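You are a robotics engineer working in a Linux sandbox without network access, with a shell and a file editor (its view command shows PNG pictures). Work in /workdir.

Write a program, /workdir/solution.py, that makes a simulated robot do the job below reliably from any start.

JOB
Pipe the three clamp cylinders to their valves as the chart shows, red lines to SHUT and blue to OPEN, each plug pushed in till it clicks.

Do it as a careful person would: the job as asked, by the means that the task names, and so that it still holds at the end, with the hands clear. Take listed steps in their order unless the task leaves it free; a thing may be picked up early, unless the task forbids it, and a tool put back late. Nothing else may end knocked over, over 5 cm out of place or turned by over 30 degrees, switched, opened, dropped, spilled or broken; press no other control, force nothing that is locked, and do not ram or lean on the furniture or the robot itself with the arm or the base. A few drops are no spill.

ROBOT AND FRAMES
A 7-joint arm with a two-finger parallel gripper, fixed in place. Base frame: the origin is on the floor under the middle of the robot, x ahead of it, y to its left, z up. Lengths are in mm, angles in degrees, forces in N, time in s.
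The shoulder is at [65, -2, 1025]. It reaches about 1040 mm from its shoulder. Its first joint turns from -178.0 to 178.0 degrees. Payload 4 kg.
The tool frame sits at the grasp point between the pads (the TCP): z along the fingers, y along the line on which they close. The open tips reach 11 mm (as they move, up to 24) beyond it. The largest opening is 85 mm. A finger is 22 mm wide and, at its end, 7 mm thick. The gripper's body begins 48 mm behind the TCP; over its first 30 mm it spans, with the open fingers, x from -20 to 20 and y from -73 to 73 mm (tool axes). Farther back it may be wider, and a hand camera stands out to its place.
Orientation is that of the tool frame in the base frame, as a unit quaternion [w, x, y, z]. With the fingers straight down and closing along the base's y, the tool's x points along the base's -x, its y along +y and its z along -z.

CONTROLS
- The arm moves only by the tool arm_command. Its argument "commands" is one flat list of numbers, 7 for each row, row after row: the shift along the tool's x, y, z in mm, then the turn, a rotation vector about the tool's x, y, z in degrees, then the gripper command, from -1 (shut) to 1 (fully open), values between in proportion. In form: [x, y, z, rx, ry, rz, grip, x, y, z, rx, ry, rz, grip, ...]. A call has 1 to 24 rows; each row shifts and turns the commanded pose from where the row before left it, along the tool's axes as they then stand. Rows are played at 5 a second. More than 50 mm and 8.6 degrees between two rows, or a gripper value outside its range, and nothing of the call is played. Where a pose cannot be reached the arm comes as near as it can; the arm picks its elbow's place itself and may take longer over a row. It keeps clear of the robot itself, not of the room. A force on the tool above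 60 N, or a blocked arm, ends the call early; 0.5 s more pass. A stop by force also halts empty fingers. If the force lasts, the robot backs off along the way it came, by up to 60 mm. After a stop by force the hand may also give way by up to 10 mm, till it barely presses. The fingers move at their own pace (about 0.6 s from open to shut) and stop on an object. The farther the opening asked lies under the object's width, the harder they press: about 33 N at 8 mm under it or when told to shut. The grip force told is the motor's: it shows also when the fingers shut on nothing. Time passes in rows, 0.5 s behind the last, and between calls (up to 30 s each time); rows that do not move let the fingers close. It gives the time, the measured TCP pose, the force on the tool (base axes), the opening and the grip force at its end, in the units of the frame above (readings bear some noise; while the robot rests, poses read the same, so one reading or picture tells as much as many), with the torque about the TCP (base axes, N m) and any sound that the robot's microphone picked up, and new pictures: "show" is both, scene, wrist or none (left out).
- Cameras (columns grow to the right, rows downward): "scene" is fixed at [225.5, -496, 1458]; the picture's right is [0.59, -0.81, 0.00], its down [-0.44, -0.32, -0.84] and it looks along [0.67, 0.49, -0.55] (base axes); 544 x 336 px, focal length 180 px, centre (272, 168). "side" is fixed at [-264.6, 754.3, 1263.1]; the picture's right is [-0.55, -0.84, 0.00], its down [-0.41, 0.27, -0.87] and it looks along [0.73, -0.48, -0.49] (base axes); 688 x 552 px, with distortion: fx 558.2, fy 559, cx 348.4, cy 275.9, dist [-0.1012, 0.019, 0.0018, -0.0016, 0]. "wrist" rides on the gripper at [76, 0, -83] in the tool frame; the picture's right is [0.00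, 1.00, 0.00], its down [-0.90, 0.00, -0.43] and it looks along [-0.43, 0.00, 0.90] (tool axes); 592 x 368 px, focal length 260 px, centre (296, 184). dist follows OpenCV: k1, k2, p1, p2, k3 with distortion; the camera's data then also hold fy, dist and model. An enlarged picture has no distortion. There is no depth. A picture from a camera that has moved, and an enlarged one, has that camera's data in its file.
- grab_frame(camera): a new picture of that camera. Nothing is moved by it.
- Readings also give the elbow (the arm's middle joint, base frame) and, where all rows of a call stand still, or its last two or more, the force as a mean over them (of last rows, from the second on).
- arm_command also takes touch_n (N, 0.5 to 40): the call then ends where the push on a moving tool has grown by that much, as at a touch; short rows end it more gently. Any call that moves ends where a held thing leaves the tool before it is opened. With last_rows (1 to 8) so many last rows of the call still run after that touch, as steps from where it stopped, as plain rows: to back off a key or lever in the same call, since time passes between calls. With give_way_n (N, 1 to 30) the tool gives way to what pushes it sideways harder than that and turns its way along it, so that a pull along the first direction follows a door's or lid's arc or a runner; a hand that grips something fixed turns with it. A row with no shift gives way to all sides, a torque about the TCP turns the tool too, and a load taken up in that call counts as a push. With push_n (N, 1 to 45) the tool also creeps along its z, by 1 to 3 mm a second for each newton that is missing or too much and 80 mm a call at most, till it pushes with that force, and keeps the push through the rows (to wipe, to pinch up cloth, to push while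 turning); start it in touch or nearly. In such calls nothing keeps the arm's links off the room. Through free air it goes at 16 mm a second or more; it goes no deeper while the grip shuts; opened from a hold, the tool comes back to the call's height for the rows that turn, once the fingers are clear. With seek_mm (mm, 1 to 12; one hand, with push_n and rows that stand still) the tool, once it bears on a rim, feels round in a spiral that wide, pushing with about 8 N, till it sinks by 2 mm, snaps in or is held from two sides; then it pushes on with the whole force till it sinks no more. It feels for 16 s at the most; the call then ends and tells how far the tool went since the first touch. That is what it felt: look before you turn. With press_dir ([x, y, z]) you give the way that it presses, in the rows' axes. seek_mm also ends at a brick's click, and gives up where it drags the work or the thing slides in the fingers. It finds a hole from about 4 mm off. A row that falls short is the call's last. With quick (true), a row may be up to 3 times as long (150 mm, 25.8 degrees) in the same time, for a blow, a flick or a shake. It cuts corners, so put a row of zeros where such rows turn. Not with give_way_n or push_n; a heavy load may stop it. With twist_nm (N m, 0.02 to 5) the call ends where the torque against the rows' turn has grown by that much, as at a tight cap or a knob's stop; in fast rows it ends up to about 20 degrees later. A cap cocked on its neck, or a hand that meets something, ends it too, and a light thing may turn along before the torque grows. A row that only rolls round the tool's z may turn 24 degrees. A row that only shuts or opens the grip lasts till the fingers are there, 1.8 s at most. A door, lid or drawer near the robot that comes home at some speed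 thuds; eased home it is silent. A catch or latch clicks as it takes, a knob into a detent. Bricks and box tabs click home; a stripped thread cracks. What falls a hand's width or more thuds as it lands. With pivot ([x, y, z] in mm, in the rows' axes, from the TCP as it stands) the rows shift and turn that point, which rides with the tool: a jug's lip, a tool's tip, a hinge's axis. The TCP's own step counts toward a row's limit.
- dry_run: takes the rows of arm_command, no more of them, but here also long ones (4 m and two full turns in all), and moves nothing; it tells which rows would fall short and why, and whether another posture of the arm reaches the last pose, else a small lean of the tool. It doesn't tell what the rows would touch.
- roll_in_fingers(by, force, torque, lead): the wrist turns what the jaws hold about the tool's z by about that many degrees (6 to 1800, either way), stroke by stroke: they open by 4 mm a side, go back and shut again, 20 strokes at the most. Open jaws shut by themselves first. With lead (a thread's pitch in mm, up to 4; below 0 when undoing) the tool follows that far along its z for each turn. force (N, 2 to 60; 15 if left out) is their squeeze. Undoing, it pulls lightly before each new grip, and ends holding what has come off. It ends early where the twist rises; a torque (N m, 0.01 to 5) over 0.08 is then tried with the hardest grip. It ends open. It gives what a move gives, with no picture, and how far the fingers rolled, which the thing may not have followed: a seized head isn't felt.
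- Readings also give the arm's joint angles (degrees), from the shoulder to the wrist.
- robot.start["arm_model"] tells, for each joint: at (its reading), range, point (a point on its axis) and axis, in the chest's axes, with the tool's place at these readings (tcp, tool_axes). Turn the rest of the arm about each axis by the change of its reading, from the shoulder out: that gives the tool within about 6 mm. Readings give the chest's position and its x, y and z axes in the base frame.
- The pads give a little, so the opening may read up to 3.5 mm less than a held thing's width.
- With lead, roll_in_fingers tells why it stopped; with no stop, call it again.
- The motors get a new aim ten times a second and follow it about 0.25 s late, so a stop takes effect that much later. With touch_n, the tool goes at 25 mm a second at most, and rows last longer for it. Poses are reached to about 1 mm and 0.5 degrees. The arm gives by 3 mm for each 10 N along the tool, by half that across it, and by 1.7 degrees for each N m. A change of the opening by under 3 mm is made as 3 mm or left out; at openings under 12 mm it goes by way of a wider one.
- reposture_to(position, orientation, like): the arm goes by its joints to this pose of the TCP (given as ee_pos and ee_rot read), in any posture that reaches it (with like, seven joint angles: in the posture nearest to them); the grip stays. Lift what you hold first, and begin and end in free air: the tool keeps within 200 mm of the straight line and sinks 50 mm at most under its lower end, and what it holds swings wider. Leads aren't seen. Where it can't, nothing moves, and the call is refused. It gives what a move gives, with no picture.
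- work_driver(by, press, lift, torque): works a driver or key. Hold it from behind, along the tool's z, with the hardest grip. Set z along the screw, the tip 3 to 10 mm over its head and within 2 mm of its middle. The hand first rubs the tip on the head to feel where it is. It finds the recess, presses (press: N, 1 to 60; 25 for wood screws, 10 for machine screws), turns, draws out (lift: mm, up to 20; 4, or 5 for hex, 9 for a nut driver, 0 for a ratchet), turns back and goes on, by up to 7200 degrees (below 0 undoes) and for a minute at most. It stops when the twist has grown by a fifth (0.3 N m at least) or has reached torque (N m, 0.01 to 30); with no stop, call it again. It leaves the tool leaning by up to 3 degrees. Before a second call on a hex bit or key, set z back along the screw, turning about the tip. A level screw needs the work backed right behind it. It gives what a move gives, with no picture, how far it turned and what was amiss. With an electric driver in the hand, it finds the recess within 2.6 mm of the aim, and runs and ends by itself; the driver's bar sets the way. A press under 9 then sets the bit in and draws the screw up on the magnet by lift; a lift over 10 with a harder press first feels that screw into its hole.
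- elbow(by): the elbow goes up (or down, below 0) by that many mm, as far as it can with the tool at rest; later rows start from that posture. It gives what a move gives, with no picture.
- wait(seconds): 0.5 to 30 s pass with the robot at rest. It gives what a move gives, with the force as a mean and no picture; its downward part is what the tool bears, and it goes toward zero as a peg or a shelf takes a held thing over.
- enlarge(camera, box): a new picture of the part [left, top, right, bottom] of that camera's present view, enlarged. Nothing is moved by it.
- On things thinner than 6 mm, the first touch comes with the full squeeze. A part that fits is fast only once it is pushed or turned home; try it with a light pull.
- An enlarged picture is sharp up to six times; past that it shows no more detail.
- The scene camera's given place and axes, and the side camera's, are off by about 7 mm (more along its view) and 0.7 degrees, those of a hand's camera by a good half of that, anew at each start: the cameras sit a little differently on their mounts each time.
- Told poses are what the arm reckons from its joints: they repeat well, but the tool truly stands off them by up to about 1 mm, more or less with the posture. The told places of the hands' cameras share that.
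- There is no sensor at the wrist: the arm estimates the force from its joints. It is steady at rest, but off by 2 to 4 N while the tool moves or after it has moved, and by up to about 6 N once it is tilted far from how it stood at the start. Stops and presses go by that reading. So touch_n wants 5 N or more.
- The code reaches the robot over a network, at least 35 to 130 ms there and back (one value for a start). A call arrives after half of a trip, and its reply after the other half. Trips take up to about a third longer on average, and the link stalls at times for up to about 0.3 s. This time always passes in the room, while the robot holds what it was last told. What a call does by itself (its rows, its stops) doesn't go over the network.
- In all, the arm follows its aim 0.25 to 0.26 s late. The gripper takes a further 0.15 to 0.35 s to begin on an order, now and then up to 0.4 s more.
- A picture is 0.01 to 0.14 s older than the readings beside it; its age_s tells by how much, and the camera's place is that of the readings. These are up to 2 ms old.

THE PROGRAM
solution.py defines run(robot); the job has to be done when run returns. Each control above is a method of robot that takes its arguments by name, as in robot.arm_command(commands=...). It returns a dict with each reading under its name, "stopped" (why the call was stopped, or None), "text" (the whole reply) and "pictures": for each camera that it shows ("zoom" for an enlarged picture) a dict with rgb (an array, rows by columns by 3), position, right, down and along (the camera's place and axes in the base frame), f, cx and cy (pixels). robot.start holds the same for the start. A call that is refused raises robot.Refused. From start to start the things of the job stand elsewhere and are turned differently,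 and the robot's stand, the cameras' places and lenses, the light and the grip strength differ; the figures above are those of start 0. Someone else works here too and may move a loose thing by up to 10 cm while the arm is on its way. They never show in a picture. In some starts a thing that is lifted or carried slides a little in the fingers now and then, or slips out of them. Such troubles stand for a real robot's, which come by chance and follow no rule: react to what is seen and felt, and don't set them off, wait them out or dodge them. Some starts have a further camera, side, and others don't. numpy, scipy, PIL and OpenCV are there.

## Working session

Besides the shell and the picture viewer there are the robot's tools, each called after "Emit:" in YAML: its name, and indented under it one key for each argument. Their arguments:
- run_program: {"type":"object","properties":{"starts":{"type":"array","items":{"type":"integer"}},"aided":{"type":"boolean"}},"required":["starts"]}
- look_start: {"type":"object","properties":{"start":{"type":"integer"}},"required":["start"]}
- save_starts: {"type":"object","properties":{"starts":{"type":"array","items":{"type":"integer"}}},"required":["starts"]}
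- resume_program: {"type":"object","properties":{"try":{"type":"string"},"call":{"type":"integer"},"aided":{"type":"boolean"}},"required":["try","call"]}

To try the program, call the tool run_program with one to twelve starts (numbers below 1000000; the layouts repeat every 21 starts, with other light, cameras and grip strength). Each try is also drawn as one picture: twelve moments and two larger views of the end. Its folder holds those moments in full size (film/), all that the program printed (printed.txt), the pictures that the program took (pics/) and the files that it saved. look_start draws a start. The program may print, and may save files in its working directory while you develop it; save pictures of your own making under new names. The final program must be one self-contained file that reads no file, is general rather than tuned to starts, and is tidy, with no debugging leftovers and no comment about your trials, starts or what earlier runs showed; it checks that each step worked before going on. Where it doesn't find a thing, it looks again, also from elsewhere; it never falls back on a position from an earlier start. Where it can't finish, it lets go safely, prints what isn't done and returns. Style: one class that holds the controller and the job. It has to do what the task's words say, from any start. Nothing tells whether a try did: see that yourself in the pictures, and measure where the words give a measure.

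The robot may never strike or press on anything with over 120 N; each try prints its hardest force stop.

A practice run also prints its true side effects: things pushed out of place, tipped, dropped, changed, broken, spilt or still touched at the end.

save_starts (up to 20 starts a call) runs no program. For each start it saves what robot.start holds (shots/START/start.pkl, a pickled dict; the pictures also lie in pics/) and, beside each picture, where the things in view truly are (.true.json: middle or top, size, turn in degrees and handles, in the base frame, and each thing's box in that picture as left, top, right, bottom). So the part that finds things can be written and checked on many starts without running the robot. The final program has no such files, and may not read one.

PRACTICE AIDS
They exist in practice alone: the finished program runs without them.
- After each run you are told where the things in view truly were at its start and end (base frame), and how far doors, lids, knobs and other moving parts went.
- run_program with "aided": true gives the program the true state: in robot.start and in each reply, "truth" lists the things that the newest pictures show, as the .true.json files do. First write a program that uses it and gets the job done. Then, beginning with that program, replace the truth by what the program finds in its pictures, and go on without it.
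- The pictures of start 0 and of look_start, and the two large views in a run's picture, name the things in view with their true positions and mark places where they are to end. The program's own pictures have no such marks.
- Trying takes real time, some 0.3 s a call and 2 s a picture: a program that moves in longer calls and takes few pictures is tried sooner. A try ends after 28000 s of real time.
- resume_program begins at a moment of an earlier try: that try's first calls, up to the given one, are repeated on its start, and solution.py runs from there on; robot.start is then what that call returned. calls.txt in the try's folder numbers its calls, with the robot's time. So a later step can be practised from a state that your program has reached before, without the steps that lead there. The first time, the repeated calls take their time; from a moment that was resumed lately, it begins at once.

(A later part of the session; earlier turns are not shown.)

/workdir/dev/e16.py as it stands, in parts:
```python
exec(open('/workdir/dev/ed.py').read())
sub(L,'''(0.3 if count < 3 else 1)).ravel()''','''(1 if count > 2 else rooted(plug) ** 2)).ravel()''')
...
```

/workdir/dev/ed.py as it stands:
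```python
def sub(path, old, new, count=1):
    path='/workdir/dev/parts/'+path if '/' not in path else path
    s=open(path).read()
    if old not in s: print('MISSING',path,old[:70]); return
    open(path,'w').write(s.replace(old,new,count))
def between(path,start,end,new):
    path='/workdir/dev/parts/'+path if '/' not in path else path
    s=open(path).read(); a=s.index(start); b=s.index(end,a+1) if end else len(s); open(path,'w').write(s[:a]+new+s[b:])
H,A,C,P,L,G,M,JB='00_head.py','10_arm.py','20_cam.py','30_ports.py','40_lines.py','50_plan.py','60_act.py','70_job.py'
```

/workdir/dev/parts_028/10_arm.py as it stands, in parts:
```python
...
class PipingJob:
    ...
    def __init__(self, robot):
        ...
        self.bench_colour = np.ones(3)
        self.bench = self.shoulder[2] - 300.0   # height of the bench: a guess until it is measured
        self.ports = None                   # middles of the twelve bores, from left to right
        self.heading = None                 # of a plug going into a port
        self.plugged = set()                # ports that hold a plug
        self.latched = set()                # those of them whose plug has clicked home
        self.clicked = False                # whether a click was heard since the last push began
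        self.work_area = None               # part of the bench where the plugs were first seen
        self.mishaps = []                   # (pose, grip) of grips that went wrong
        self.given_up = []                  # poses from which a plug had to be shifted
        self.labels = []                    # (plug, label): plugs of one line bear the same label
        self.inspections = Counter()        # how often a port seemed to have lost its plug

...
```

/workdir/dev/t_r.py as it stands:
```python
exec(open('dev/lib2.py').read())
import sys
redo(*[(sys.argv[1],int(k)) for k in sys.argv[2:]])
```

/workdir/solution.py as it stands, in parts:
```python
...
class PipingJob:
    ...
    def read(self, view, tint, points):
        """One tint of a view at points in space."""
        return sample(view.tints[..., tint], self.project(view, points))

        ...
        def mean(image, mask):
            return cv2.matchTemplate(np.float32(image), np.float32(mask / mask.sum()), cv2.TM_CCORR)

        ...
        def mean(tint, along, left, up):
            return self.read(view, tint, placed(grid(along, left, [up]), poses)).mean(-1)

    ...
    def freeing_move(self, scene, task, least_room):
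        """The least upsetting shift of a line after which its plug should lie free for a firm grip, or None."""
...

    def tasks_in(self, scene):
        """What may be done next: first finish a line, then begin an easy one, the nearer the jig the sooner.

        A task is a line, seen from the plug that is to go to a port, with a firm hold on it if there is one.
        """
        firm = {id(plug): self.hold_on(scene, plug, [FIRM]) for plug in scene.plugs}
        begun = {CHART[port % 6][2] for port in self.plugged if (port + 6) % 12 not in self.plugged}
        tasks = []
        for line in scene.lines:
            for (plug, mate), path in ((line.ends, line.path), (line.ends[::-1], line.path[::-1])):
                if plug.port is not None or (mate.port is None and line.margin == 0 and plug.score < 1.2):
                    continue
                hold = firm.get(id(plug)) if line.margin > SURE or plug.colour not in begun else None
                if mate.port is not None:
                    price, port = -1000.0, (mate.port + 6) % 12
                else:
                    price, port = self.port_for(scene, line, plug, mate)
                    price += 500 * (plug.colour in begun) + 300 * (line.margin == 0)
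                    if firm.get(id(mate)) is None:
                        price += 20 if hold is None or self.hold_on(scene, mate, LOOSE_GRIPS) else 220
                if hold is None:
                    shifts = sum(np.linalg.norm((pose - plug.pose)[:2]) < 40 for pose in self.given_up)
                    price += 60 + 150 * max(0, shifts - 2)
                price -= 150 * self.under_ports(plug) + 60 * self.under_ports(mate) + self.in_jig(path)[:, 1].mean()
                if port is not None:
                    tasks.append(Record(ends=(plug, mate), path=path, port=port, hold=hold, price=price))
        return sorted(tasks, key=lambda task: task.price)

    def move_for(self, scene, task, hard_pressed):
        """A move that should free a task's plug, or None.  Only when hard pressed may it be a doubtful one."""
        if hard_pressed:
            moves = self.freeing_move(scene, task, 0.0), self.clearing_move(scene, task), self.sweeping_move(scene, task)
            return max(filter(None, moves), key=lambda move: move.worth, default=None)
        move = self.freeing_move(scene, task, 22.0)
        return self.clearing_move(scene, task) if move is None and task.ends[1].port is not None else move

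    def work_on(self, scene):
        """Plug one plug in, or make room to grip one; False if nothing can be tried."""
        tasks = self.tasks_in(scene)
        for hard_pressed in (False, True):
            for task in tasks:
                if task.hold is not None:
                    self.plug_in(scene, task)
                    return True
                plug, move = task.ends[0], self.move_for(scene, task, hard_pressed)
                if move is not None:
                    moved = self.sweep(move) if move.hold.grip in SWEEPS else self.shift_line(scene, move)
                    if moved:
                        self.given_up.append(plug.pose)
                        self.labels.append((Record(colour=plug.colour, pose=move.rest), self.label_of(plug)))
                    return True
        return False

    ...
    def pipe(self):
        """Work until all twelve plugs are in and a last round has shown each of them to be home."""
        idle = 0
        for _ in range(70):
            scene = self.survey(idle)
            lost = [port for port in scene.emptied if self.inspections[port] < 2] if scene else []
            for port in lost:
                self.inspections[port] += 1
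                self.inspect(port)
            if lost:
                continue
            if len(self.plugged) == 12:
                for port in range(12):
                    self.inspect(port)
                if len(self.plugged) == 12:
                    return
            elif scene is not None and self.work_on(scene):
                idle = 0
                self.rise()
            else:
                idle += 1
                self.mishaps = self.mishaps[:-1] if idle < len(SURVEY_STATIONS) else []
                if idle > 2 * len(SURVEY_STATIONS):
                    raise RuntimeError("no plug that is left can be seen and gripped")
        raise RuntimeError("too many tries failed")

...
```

```bash
cd /workdir && cat > dev/e17.py <<'E'
exec(open('/workdir/dev/ed.py').read())
sub(JB,'''                if hold is None:
                    shifts = sum(np.linalg.norm((pose - plug.pose)[:2]) < 40 for pose in self.given_up)
                    price += 60 + 150 * max(0, shifts - 2)
''','''                if hold is None:
                    price += 60 + 150 * max(0, self.moves_made_for(plug) - 2)
''')
sub(JB,'''    def tasks_in(self''','''    def moves_made_for(self, plug):
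        return sum(np.linalg.norm((pose - plug.pose)[:2]) < 40 for pose in self.given_up)

    def tasks_in(self''')
between(JB,'''        if hard_pressed:
''','''    def work_on''','''        means = self.clearing_move, self.sweeping_move
        if hard_pressed:
            moves = self.freeing_move(scene, task, 0.0), *(mean(scene, task) for mean in means)
            return max(filter(None, moves), key=lambda move: move.worth, default=None)
        move = self.freeing_move(scene, task, 22.0)
        if move is None and task.ends[1].port is not None:
            return means[self.moves_made_for(task.ends[0]) % 2](scene, task)
        return move

''')
sub(JB,'means = self.clearing_move, self.sweeping_move','planners = self.clearing_move, self.sweeping_move')
sub(JB,'*(mean(scene, task) for mean in means)','*(plan(scene, task) for plan in planners)')
sub(JB,'return means[','return planners[')
sub(JB,'for _ in range(70):','for _ in range(100):')
sub(A if False else '10_arm.py','# (pose, grip) of grips that went wrong','# (pose, grip) of grips that are not to be tried again')
sub(H,'# (pose, grip) of grips that went wrong','# (pose, grip) of grips that are not to be tried again')
E
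python3 dev/e17.py; python3 dev/t_r.py 033_start74 30 31; python3 dev/build.py; awk 'length>120' solution.py; grep -n "not to be tried" solution.py; sed -n '/def moves_made_for/,/def prepare/p' solution.py | tail -34; python3 -c "import solution"
```

```text
MISSING /workdir/dev/parts/00_head.py # (pose, grip) of grips that went wrong
033_start74 30 0 [] m0 ['MOVE by hose[ 397 -194   61] l0 u0 b0 to [503 -87  41] rest [ 266 -130  106] w-0'] 1.8 0.3 [0]
033_start74 31 1 [] m163 ['MOVE by hose[ 389 -199   61] l0 u0 b0 to [ 519 -123   41] rest [ 276 -133   97] w-4'] 1.8 0.3 [163]
203:        self.mishaps = []                   # (pose, grip) of grips that are not to be tried again
                price -= 150 * self.under_ports(plug) + 60 * self.under_ports(mate) + self.in_jig(path)[:, 1].mean()
                if port is not None:
                    tasks.append(Record(ends=(plug, mate), path=path, port=port, hold=hold, price=price))
        return sorted(tasks, key=lambda task: task.price)

    def move_for(self, scene, task, hard_pressed):
        """A move that should free a task's plug, or None.  Only when hard pressed may it be a doubtful one."""
        planners = self.clearing_move, self.sweeping_move
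        if hard_pressed:
            moves = self.freeing_move(scene, task, 0.0), *(plan(scene, task) for plan in planners)
            return max(filter(None, moves), key=lambda move: move.worth, default=None)
        move = self.freeing_move(scene, task, 22.0)
        if move is None and task.ends[1].port is not None:
            return planners[self.moves_made_for(task.ends[0]) % 2](scene, task)
        return move

    def work_on(self, scene):
        """Plug one plug in, or make room to grip one; False if nothing can be tried."""
        tasks = self.tasks_in(scene)
        for hard_pressed in (False, True):
            for task in tasks:
                if task.hold is not None:
                    self.plug_in(scene, task)
                    return True
                plug, move = task.ends[0], self.move_for(scene, task, hard_pressed)
                if move is not None:
                    moved = self.sweep(move) if move.hold.grip in SWEEPS else self.shift_line(scene, move)
                    if moved:
                        self.given_up.append(plug.pose)
                        self.labels.append((Record(colour=plug.colour, pose=move.rest), self.label_of(plug)))
                    return True
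        return False

    def prepare(self):
```

Emit:
run_program:
  starts: [52,53,54,55,56,57,58,59,60,62,82,63]

```text
start 52: the program ran to its end; ended at 769 s after 423 calls; force stops 0; side effects: none; picture: runs/036_start52/film.png
truly, at the start (base frame, mm): red air line middle [405.0, 63.0, 743.0]; red air plug middle [201.0, 261.0, 747.0], turned 46.0 degrees; red air plug middle [610.0, -136.0, 747.0], turned 46.0 degrees; red air line middle [411.0, 192.0, 743.0]; red air plug middle [214.0, 398.0, 747.0], turned 44.0 degrees; red air plug middle [610.0, -13.0, 747.0], turned 44.0 degrees; red air line middle [443.0, 287.0, 743.0]; red air plug middle [271.0, 513.0, 747.0], turned 39.0 degrees; red air plug middle [612.0, 60.0, 747.0], turned 37.0 degrees; blue air line middle [479.0, 43.0, 743.0]; blue air plug middle [274.0, 241.0, 747.0], turned 46.0 degrees; blue air plug middle [685.0, -153.0, 747.0], turned 46.0 degrees; blue air line middle [436.0, 119.0, 743.0]; blue air plug middle [220.0, 304.0, 747.0], turned 50.0 degrees; blue air plug middle [653.0, -66.0, 747.0], turned 50.0 degrees; blue air line middle [491.0, 247.0, 744.0]
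truly, at the end (base frame, mm): red air line middle [379.0, 215.0, 758.0]; red air plug middle [366.0, 415.0, 780.0], turned -45.0 degrees; red air plug middle [572.0, 209.0, 780.0], turned 135.0 degrees; red air line middle [497.0, 120.0, 755.0]; red air plug middle [467.0, 313.0, 780.0], turned -45.0 degrees; red air plug middle [713.0, 67.0, 780.0], turned 135.0 degrees; red air line middle [438.0, 174.0, 756.0]; red air plug middle [416.0, 364.0, 780.0], turned -45.0 degrees; red air plug middle [643.0, 138.0, 780.0], turned 135.0 degrees; blue air line middle [531.0, 78.0, 757.0]; blue air plug middle [493.0, 288.0, 780.0], turned -45.0 degrees; blue air plug middle [739.0, 42.0, 780.0], turned 135.0 degrees; blue air line middle [470.0, 134.0, 756.0]; blue air plug middle [442.0, 339.0, 780.0], turned -45.0 degrees; blue air plug middle [668.0, 112.0, 780.0], turned 137.0 degrees; blue air line middle [421.0, 189.0, 756.0]

start 53: the program ran to its end; ended at 2065 s after 1163 calls; force stops 0; side effects: none; picture: runs/036_start53/film.png
truly, at the start (base frame, mm): red air line middle [421.0, 182.0, 743.0]; red air plug middle [220.0, 383.0, 747.0], turned 45.0 degrees; red air plug middle [623.0, -20.0, 747.0], turned 45.0 degrees; red air line middle [443.0, 271.0, 743.0]; red air plug middle [252.0, 483.0, 747.0], turned 42.0 degrees; red air plug middle [632.0, 58.0, 747.0], turned 40.0 degrees; red air line middle [517.0, 349.0, 743.0]; red air plug middle [336.0, 569.0, 747.0], turned 39.0 degrees; red air plug middle [697.0, 128.0, 747.0], turned 39.0 degrees; blue air line middle [526.0, 150.0, 743.0]; blue air plug middle [317.0, 344.0, 747.0], turned 46.0 degrees; blue air plug middle [736.0, -42.0, 747.0], turned 49.0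 degrees; blue air line middle [487.0, 203.0, 743.0]; blue air plug middle [277.0, 397.0, 747.0], turned 48.0 degrees; blue air plug middle [694.0, 9.0, 747.0], turned 42.0 degrees; blue air line middle [672.0, 226.0, 743.0]
truly, at the end (base frame, mm): red air line middle [536.0, 226.0, 754.0]; red air plug middle [487.0, 435.0, 780.0], turned -44.0 degrees; red air plug middle [713.0, 209.0, 780.0], turned 136.0 degrees; red air line middle [570.0, 193.0, 754.0]; red air plug middle [538.0, 384.0, 780.0], turned -45.0 degrees; red air plug middle [784.0, 138.0, 780.0], turned 135.0 degrees; red air line middle [540.0, 284.0, 763.0]; red air plug middle [436.0, 486.0, 780.0], turned -44.0 degrees; red air plug middle [642.0, 279.0, 780.0], turned 137.0 degrees; blue air line middle [602.0, 163.0, 756.0]; blue air plug middle [563.0, 358.0, 780.0], turned -46.0 degrees; blue air plug middle [809.0, 112.0, 780.0], turned 136.0 degrees; blue air line middle [538.0, 245.0, 767.0]; blue air plug middle [739.0, 183.0, 780.0], turned 135.0 degrees; blue air plug middle [462.0, 460.0, 780.0], turned 136.0 degrees; blue air line middle [569.0, 233.0, 757.0]

start 54: the program ran to its end; ended at 986 s after 514 calls; force stops 0; side effects: none; picture: runs/036_start54/film.png
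truly, at the start (base frame, mm): red air line middle [407.0, 215.0, 743.0]; red air plug middle [207.0, 418.0, 747.0], turned 45.0 degrees; red air plug middle [607.0, 11.0, 747.0], turned 45.0 degrees; red air line middle [464.0, 280.0, 743.0]; red air plug middle [256.0, 474.0, 747.0], turned 56.0 degrees; red air plug middle [659.0, 72.0, 747.0], turned 43.0 degrees; red air line middle [501.0, 388.0, 743.0]; red air plug middle [291.0, 581.0, 747.0], turned 52.0 degrees; red air plug middle [709.0, 193.0, 747.0], turned 47.0 degrees; blue air line middle [515.0, 169.0, 743.0]; blue air plug middle [307.0, 364.0, 747.0], turned 47.0 degrees; blue air plug middle [724.0, -25.0, 747.0], turned 47.0 degrees; blue air line middle [538.0, 243.0, 743.0]; blue air plug middle [309.0, 407.0, 747.0], turned 69.0 degrees; blue air plug middle [750.0, 53.0, 747.0], turned 48.0 degrees; blue air line middle [541.0, 322.0, 743.0]
truly, at the end (base frame, mm): red air line middle [539.0, 210.0, 759.0]; red air plug middle [503.0, 419.0, 780.0], turned -45.0 degrees; red air plug middle [749.0, 173.0, 780.0], turned 137.0 degrees; red air line middle [438.0, 313.0, 757.0]; red air plug middle [401.0, 521.0, 780.0], turned -45.0 degrees; red air plug middle [607.0, 315.0, 780.0], turned 135.0 degrees; red air line middle [497.0, 255.0, 751.0]; red air plug middle [452.0, 470.0, 780.0], turned -45.0 degrees; red air plug middle [692.0, 219.0, 747.0], turned 142.0 degrees; blue air line middle [436.0, 302.0, 757.0]; blue air plug middle [426.0, 496.0, 780.0], turned -45.0 degrees; blue air plug middle [633.0, 289.0, 780.0], turned 136.0 degrees; blue air line middle [555.0, 204.0, 756.0]; blue air plug middle [528.0, 394.0, 780.0], turned -45.0 degrees; blue air plug middle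 [774.0, 148.0, 780.0], turned 135.0 degrees; blue air line middle [514.0, 238.0, 756.0]
Stopped: no plug that is left can be seen and gripped.
Not done: 2A to clamp 2 SHUT.

start 55: the program ran to its end; ended at 742 s after 408 calls; force stops 0; side effects: none; picture: runs/036_start55/film.png
truly, at the start (base frame, mm): red air line middle [434.0, 108.0, 743.0]; red air plug middle [241.0, 318.0, 747.0], turned 43.0 degrees; red air plug middle [626.0, -102.0, 747.0], turned 43.0 degrees; red air line middle [482.0, 179.0, 743.0]; red air plug middle [288.0, 388.0, 747.0], turned 43.0 degrees; red air plug middle [679.0, -27.0, 747.0], turned 43.0 degrees; red air line middle [511.0, 284.0, 743.0]; red air plug middle [341.0, 493.0, 747.0], turned 65.0 degrees; red air plug middle [677.0, 62.0, 747.0], turned 39.0 degrees; blue air line middle [552.0, 36.0, 743.0]; blue air plug middle [351.0, 238.0, 747.0], turned 45.0 degrees; blue air plug middle [754.0, -165.0, 747.0], turned 45.0 degrees; blue air line middle [545.0, 127.0, 743.0]; blue air plug middle [350.0, 334.0, 747.0], turned 44.0 degrees; blue air plug middle [740.0, -81.0, 747.0], turned 43.0 degrees; blue air line middle [578.0, 240.0, 744.0]
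truly, at the end (base frame, mm): red air line middle [573.0, 105.0, 762.0]; red air plug middle [538.0, 313.0, 780.0], turned -45.0 degrees; red air plug middle [784.0, 67.0, 780.0], turned 137.0 degrees; red air line middle [481.0, 200.0, 757.0]; red air plug middle [436.0, 415.0, 780.0], turned -44.0 degrees; red air plug middle [643.0, 209.0, 780.0], turned 135.0 degrees; red air line middle [510.0, 160.0, 758.0]; red air plug middle [487.0, 364.0, 780.0], turned -45.0 degrees; red air plug middle [713.0, 138.0, 780.0], turned 135.0 degrees; blue air line middle [490.0, 181.0, 757.0]; blue air plug middle [462.0, 389.0, 780.0], turned -45.0 degrees; blue air plug middle [668.0, 183.0, 780.0], turned 135.0 degrees; blue air line middle [602.0, 78.0, 755.0]; blue air plug middle [564.0, 288.0, 780.0], turned -45.0 degrees; blue air plug middle [810.0, 42.0, 780.0], turned 135.0 degrees; blue air line middle [543.0, 130.0, 756.0]

start 56: the program ran to its end; ended at 761 s after 411 calls; force stops 0; side effects: none; picture: runs/036_start56/film.png
truly, at the start (base frame, mm): red air line middle [393.0, 145.0, 743.0]; red air plug middle [185.0, 340.0, 747.0], turned 47.0 degrees; red air plug middle [601.0, -49.0, 747.0], turned 47.0 degrees; red air line middle [469.0, 142.0, 743.0]; red air plug middle [260.0, 335.0, 747.0], turned 48.0 degrees; red air plug middle [678.0, -51.0, 747.0], turned 47.0 degrees; red air line middle [490.0, 251.0, 743.0]; red air plug middle [287.0, 449.0, 747.0], turned 45.0 degrees; red air plug middle [678.0, 44.0, 747.0], turned 29.0 degrees; blue air line middle [390.0, 227.0, 744.0]; blue air plug middle [194.0, 430.0, 747.0], turned 43.0 degrees; blue air plug middle [583.0, 25.0, 747.0], turned 56.0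 degrees; blue air line middle [539.0, 153.0, 744.0]; blue air plug middle [359.0, 355.0, 747.0], turned 17.0 degrees; blue air plug middle [762.0, -20.0, 747.0], turned 43.0 degrees; blue air line middle [530.0, 299.0, 743.0]
truly, at the end (base frame, mm): red air line middle [415.0, 250.0, 756.0]; red air plug middle [401.0, 450.0, 780.0], turned -45.0 degrees; red air plug middle [607.0, 244.0, 780.0], turned 135.0 degrees; red air line middle [539.0, 140.0, 757.0]; red air plug middle [503.0, 349.0, 780.0], turned -45.0 degrees; red air plug middle [749.0, 102.0, 780.0], turned 136.0 degrees; red air line middle [470.0, 201.0, 756.0]; red air plug middle [452.0, 400.0, 780.0], turned -45.0 degrees; red air plug middle [678.0, 173.0, 780.0], turned 136.0 degrees; blue air line middle [562.0, 118.0, 758.0]; blue air plug middle [528.0, 323.0, 780.0], turned -45.0 degrees; blue air plug middle [774.0, 77.0, 780.0], turned 136.0 degrees; blue air line middle [464.0, 218.0, 755.0]; blue air plug middle [426.0, 425.0, 780.0], turned -45.0 degrees; blue air plug middle [633.0, 218.0, 780.0], turned 135.0 degrees; blue air line middle [493.0, 180.0, 757.0]

start 57: the program ran to its end; ended at 789 s after 415 calls; force stops 0; side effects: none; picture: runs/036_start57/film.png
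truly, at the start (base frame, mm): red air line middle [480.0, -41.0, 743.0]; red air plug middle [473.0, 244.0, 747.0], turned 2.0 degrees; red air plug middle [488.0, -326.0, 747.0], turned 2.0 degrees; red air line middle [565.0, -64.0, 743.0]; red air plug middle [558.0, 221.0, 747.0], turned 1.0 degrees; red air plug middle [572.0, -349.0, 747.0], turned 1.0 degrees; red air line middle [615.0, -35.0, 743.0]; red air plug middle [608.0, 249.0, 747.0], turned 1.0 degrees; red air plug middle [610.0, -320.0, 747.0], turned -2.0 degrees; blue air line middle [519.0, -184.0, 743.0]; blue air plug middle [534.0, 101.0, 747.0], turned -3.0 degrees; blue air plug middle [505.0, -468.0, 747.0], turned -3.0 degrees; blue air line middle [602.0, -213.0, 743.0]; blue air plug middle [590.0, 72.0, 747.0], turned 3.0 degrees; blue air plug middle [616.0, -497.0, 747.0], turned 4.0 degrees; blue air line middle [659.0, -124.0, 743.0]
truly, at the end (base frame, mm): red air line middle [569.0, -13.0, 758.0]; red air plug middle [702.0, 135.0, 780.0], turned -90.0 degrees; red air plug middle [702.0, -157.0, 780.0], turned 90.0 degrees; red air line middle [584.0, -171.0, 755.0]; red air plug middle [702.0, -9.0, 780.0], turned -90.0 degrees; red air plug middle [702.0, -357.0, 780.0], turned 91.0 degrees; red air line middle [589.0, -101.0, 757.0]; red air plug middle [702.0, 63.0, 780.0], turned -90.0 degrees; red air plug middle [702.0, -257.0, 780.0], turned 90.0 degrees; blue air line middle [572.0, -55.0, 758.0]; blue air plug middle [702.0, 99.0, 780.0], turned -90.0 degrees; blue air plug middle [702.0, -193.0, 780.0], turned 90.0 degrees; blue air line middle [581.0, -213.0, 756.0]; blue air plug middle [702.0, -45.0, 780.0], turned -89.0 degrees; blue air plug middle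 [702.0, -393.0, 780.0], turned 90.0 degrees; blue air line middle [585.0, -133.0, 755.0]

start 58: the program ran to its end; ended at 732 s after 381 calls; force stops 0; side effects: none; picture: runs/036_start58/film.png
truly, at the start (base frame, mm): red air line middle [330.0, 153.0, 743.0]; red air plug middle [126.0, 352.0, 747.0], turned 46.0 degrees; red air plug middle [523.0, -56.0, 747.0], turned 39.0 degrees; red air line middle [328.0, 267.0, 743.0]; red air plug middle [135.0, 475.0, 747.0], turned 43.0 degrees; red air plug middle [527.0, 66.0, 747.0], turned 44.0 degrees; red air line middle [441.0, 284.0, 743.0]; red air plug middle [223.0, 469.0, 747.0], turned 50.0 degrees; red air plug middle [659.0, 101.0, 747.0], turned 50.0 degrees; blue air line middle [396.0, 114.0, 743.0]; blue air plug middle [200.0, 321.0, 747.0], turned 43.0 degrees; blue air plug middle [591.0, -94.0, 747.0], turned 37.0 degrees; blue air line middle [484.0, 156.0, 744.0]; blue air plug middle [332.0, 393.0, 747.0], turned 26.0 degrees; blue air plug middle [682.0, -45.0, 747.0], turned 46.0 degrees; blue air line middle [442.0, 220.0, 743.0]
truly, at the end (base frame, mm): red air line middle [470.0, 139.0, 759.0]; red air plug middle [432.0, 349.0, 780.0], turned -45.0 degrees; red air plug middle [678.0, 103.0, 780.0], turned 135.0 degrees; red air line middle [398.0, 211.0, 756.0]; red air plug middle [381.0, 400.0, 780.0], turned -45.0 degrees; red air plug middle [607.0, 173.0, 780.0], turned 135.0 degrees; red air line middle [364.0, 243.0, 756.0]; red air plug middle [330.0, 450.0, 780.0], turned -45.0 degrees; red air plug middle [537.0, 244.0, 780.0], turned 135.0 degrees; blue air line middle [494.0, 114.0, 758.0]; blue air plug middle [457.0, 323.0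, 780.0], turned -45.0 degrees; blue air plug middle [704.0, 77.0, 780.0], turned 135.0 degrees; blue air line middle [384.0, 222.0, 756.0]; blue air plug middle [356.0, 425.0, 780.0], turned -45.0 degrees; blue air plug middle [562.0, 218.0, 780.0], turned 135.0 degrees; blue air line middle [424.0, 185.0, 755.0]

start 59: the program ran to its end; ended at 816 s after 426 calls; force stops 0; side effects: none; picture: runs/036_start59/film.png
truly, at the start (base frame, mm): red air line middle [436.0, 84.0, 743.0]; red air plug middle [233.0, 285.0, 747.0], turned 45.0 degrees; red air plug middle [638.0, -116.0, 747.0], turned 45.0 degrees; red air line middle [460.0, 194.0, 743.0]; red air plug middle [262.0, 399.0, 747.0], turned 44.0 degrees; red air plug middle [659.0, -10.0, 747.0], turned 44.0 degrees; red air line middle [508.0, 251.0, 743.0]; red air plug middle [315.0, 461.0, 747.0], turned 43.0 degrees; red air plug middle [701.0, 41.0, 747.0], turned 43.0 degrees; blue air line middle [555.0, 57.0, 743.0]; blue air plug middle [339.0, 244.0, 747.0], turned 49.0 degrees; blue air plug middle [771.0, -129.0, 747.0], turned 49.0 degrees; blue air line middle [535.0, 148.0, 743.0]; blue air plug middle [335.0, 351.0, 747.0], turned 45.0 degrees; blue air plug middle [736.0, -54.0, 747.0], turned 45.0 degrees; blue air line middle [572.0, 266.0, 743.0]
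truly, at the end (base frame, mm): red air line middle [571.0, 107.0, 761.0]; red air plug middle [538.0, 313.0, 780.0], turned -45.0 degrees; red air plug middle [784.0, 67.0, 780.0], turned 137.0 degrees; red air line middle [475.0, 208.0, 757.0]; red air plug middle [436.0, 415.0, 780.0], turned -45.0 degrees; red air plug middle [642.0, 208.0, 780.0], turned 135.0 degrees; red air line middle [515.0, 157.0, 757.0]; red air plug middle [487.0, 364.0, 780.0], turned -45.0 degrees; red air plug middle [713.0, 138.0, 780.0], turned 135.0 degrees; blue air line middle [493.0, 185.0, 758.0]; blue air plug middle [462.0, 390.0, 780.0], turned -45.0 degrees; blue air plug middle [668.0, 183.0, 780.0], turned 136.0 degrees; blue air line middle [531.0, 143.0, 756.0]; blue air plug middle [513.0, 339.0, 780.0], turned -45.0 degrees; blue air plug middle [739.0, 112.0, 780.0], turned 135.0 degrees; blue air line middle [603.0, 76.0, 755.0]

start 60: the program ran to its end; ended at 671 s after 361 calls; force stops 0; side effects: none; picture: runs/036_start60/film.png
truly, at the start (base frame, mm): red air line middle [352.0, 261.0, 743.0]; red air plug middle [146.0, 459.0, 747.0], turned 46.0 degrees; red air plug middle [557.0, 64.0, 747.0], turned 46.0 degrees; red air line middle [401.0, 318.0, 743.0]; red air plug middle [216.0, 534.0, 747.0], turned 41.0 degrees; red air plug middle [591.0, 106.0, 747.0], turned 41.0 degrees; red air line middle [421.0, 388.0, 743.0]; red air plug middle [221.0, 591.0, 747.0], turned 45.0 degrees; red air plug middle [621.0, 185.0, 747.0], turned 45.0 degrees; blue air line middle [448.0, 214.0, 743.0]; blue air plug middle [255.0, 423.0, 747.0], turned 43.0 degrees; blue air plug middle [642.0, 5.0, 747.0], turned 43.0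 degrees; blue air line middle [514.0, 255.0, 743.0]; blue air plug middle [329.0, 470.0, 747.0], turned 31.0 degrees; blue air plug middle [723.0, 61.0, 747.0], turned 48.0 degrees; blue air line middle [567.0, 310.0, 743.0]
truly, at the end (base frame, mm): red air line middle [375.0, 359.0, 758.0]; red air plug middle [365.0, 556.0, 780.0], turned -45.0 degrees; red air plug middle [572.0, 350.0, 780.0], turned -45.0 degrees; red air line middle [495.0, 258.0, 756.0]; red air plug middle [467.0, 455.0, 780.0], turned -48.0 degrees; red air plug middle [713.0, 209.0, 780.0], turned 136.0 degrees; red air line middle [442.0, 306.0, 756.0]; red air plug middle [416.0, 506.0, 780.0], turned -45.0 degrees; red air plug middle [643.0, 279.0, 780.0], turned 135.0 degrees; blue air line middle [530.0, 220.0, 757.0]; blue air plug middle [493.0, 429.0, 780.0], turned -45.0 degrees; blue air plug middle [739.0, 183.0, 780.0], turned 135.0 degrees; blue air line middle [430.0, 324.0, 755.0]; blue air plug middle [391.0, 531.0, 780.0], turned -45.0 degrees; blue air plug middle [598.0, 325.0, 780.0], turned 135.0 degrees; blue air line middle [472.0, 281.0, 757.0]

start 62: the program ran to its end; ended at 785 s after 404 calls; force stops 0; side effects: none; picture: runs/036_start62/film.png
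truly, at the start (base frame, mm): red air line middle [337.0, -128.0, 743.0]; red air plug middle [326.0, 157.0, 747.0], turned 2.0 degrees; red air plug middle [348.0, -412.0, 747.0], turned 2.0 degrees; red air line middle [411.0, -109.0, 743.0]; red air plug middle [404.0, 176.0, 747.0], turned 2.0 degrees; red air plug middle [420.0, -394.0, 747.0], turned 2.0 degrees; red air line middle [485.0, -108.0, 743.0]; red air plug middle [503.0, 176.0, 747.0], turned -4.0 degrees; red air plug middle [466.0, -393.0, 747.0], turned -4.0 degrees; blue air line middle [353.0, -220.0, 743.0]; blue air plug middle [372.0, 64.0, 747.0], turned -4.0 degrees; blue air plug middle [336.0, -505.0, 747.0], turned -4.0 degrees; blue air line middle [451.0, -232.0, 743.0]; blue air plug middle [454.0, 53.0, 747.0], turned 0.0 degrees; blue air plug middle [449.0, -517.0, 747.0], turned 0.0 degrees; blue air line middle [517.0, -255.0, 743.0]
truly, at the end (base frame, mm): red air line middle [435.0, -101.0, 765.0]; red air plug middle [552.0, 85.0, 780.0], turned -90.0 degrees; red air plug middle [552.0, -207.0, 780.0], turned 90.0 degrees; red air line middle [436.0, -215.0, 756.0]; red air plug middle [552.0, -59.0, 780.0], turned -90.0 degrees; red air plug middle [552.0, -407.0, 780.0], turned 90.0 degrees; red air line middle [429.0, -150.0, 756.0]; red air plug middle [552.0, 13.0, 780.0], turned -90.0 degrees; red air plug middle [552.0, -307.0, 780.0], turned 90.0 degrees; blue air line middle [437.0, -247.0, 762.0]; blue air plug middle [552.0, -95.0, 780.0], turned -90.0 degrees; blue air plug middle [552.0, -443.0, 780.0], turned 90.0 degrees; blue air line middle [434.0, -126.0, 755.0]; blue air plug middle [552.0, 49.0, 780.0], turned -90.0 degrees; blue air plug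 middle [552.0, -243.0, 780.0], turned 90.0 degrees; blue air line middle [434.0, -179.0, 757.0]

start 82: the program ran to its end; ended at 782 s after 398 calls; force stops 0; side effects: none; picture: runs/036_start82/film.png
truly, at the start (base frame, mm): red air line middle [231.0, 250.0, 743.0]; red air plug middle [45.0, 466.0, 747.0], turned 41.0 degrees; red air plug middle [417.0, 33.0, 747.0], turned 41.0 degrees; red air line middle [335.0, 233.0, 743.0]; red air plug middle [125.0, 426.0, 747.0], turned 47.0 degrees; red air plug middle [545.0, 40.0, 747.0], turned 47.0 degrees; red air line middle [423.0, 236.0, 743.0]; red air plug middle [220.0, 436.0, 747.0], turned 45.0 degrees; red air plug middle [626.0, 36.0, 747.0], turned 45.0 degrees; blue air line middle [297.0, 207.0, 744.0]; blue air plug middle [63.0, 358.0, 747.0], turned 76.0 degrees; blue air plug middle [506.0, 14.0, 747.0], turned 47.0 degrees; blue air line middle [394.0, 331.0, 743.0]; blue air plug middle [209.0, 544.0, 747.0], turned 48.0 degrees; blue air plug middle [607.0, 153.0, 747.0], turned 62.0 degrees; blue air line middle [501.0, 241.0, 744.0]
truly, at the end (base frame, mm): red air line middle [443.0, 168.0, 757.0]; red air plug middle [397.0, 384.0, 780.0], turned -45.0 degrees; red air plug middle [643.0, 138.0, 780.0], turned 135.0 degrees; red air line middle [324.0, 280.0, 758.0]; red air plug middle [295.0, 486.0, 780.0], turned -45.0 degrees; red air plug middle [501.0, 279.0, 780.0], turned 135.0 degrees; red air line middle [372.0, 231.0, 756.0]; red air plug middle [346.0, 435.0, 780.0], turned -45.0 degrees; red air plug middle [572.0, 209.0, 780.0], turned 135.0 degrees; blue air line middle [455.0, 153.0, 758.0]; blue air plug middle [422.0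, 358.0, 780.0], turned -45.0 degrees; blue air plug middle [668.0, 112.0, 780.0], turned 135.0 degrees; blue air line middle [327.0, 272.0, 754.0]; blue air plug middle [320.0, 460.0, 780.0], turned -45.0 degrees; blue air plug middle [527.0, 254.0, 780.0], turned 136.0 degrees; blue air line middle [402.0, 201.0, 756.0]

start 63: the program ran to its end; ended at 750 s after 399 calls; force stops 0; side effects: none; picture: runs/036_start63/film.png
truly, at the start (base frame, mm): red air line middle [348.0, 256.0, 743.0]; red air plug middle [146.0, 456.0, 747.0], turned 45.0 degrees; red air plug middle [550.0, 55.0, 747.0], turned 45.0 degrees; red air line middle [407.0, 300.0, 743.0]; red air plug middle [193.0, 488.0, 747.0], turned 49.0 degrees; red air plug middle [621.0, 112.0, 747.0], turned 49.0 degrees; red air line middle [394.0, 401.0, 743.0]; red air plug middle [194.0, 604.0, 747.0], turned 44.0 degrees; red air plug middle [593.0, 197.0, 747.0], turned 44.0 degrees; blue air line middle [462.0, 223.0, 743.0]; blue air plug middle [253.0, 416.0, 747.0], turned 47.0 degrees; blue air plug middle [672.0, 30.0, 747.0], turned 47.0 degrees; blue air line middle [516.0, 253.0, 743.0]; blue air plug middle [321.0, 461.0, 747.0], turned 43.0 degrees; blue air plug middle [710.0, 45.0, 747.0], turned 43.0 degrees; blue air line middle [487.0, 421.0, 743.0]
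truly, at the end (base frame, mm): red air line middle [377.0, 357.0, 758.0]; red air plug middle [366.0, 556.0, 780.0], turned -45.0 degrees; red air plug middle [572.0, 350.0, 780.0], turned 135.0 degrees; red air line middle [496.0, 260.0, 756.0]; red air plug middle [467.0, 455.0, 780.0], turned -45.0 degrees; red air plug middle [713.0, 209.0, 780.0], turned 135.0 degrees; red air line middle [444.0, 307.0, 755.0]; red air plug middle [416.0, 506.0, 780.0], turned -45.0 degrees; red air plug middle [643.0, 279.0, 780.0], turned 135.0 degrees; blue air line middle [529.0, 221.0, 758.0]; blue air plug middle [493.0, 429.0, 780.0], turned -45.0 degrees; blue air plug middle [739.0, 183.0, 780.0], turned 135.0 degrees; blue air line middle [466.0, 279.0, 756.0]; blue air plug middle [442.0, 480.0, 780.0], turned -45.0 degrees; blue air plug middle [668.0, 254.0, 780.0], turned 135.0 degrees; blue air line middle [432.0, 320.0, 757.0]
```

```bash
cd /workdir && ls runs | tail -15 && ls runs/036_start53 && cat runs/036_start53/printed.txt && cat runs/036_start54/printed.txt && wc -l solution.py dev/parts/*.py
```

```text
033_start77
034_start61
035_start74
036_start52
036_start53
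036_start54
036_start55
036_start56
036_start57
036_start58
036_start59
036_start60
036_start62
036_start63
036_start82
calls.txt
film
film.png
pics
printed.txt
solution.py
Stopped: no plug that is left can be seen and gripped.
Not done: 2A to clamp 2 SHUT.
  1424 solution.py
   143 dev/parts/00_head.py
   188 dev/parts/10_arm.py
    64 dev/parts/20_cam.py
   172 dev/parts/30_ports.py
   211 dev/parts/40_lines.py
   243 dev/parts/50_plan.py
   246 dev/parts/60_act.py
   157 dev/parts/70_job.py
  2848 total
```

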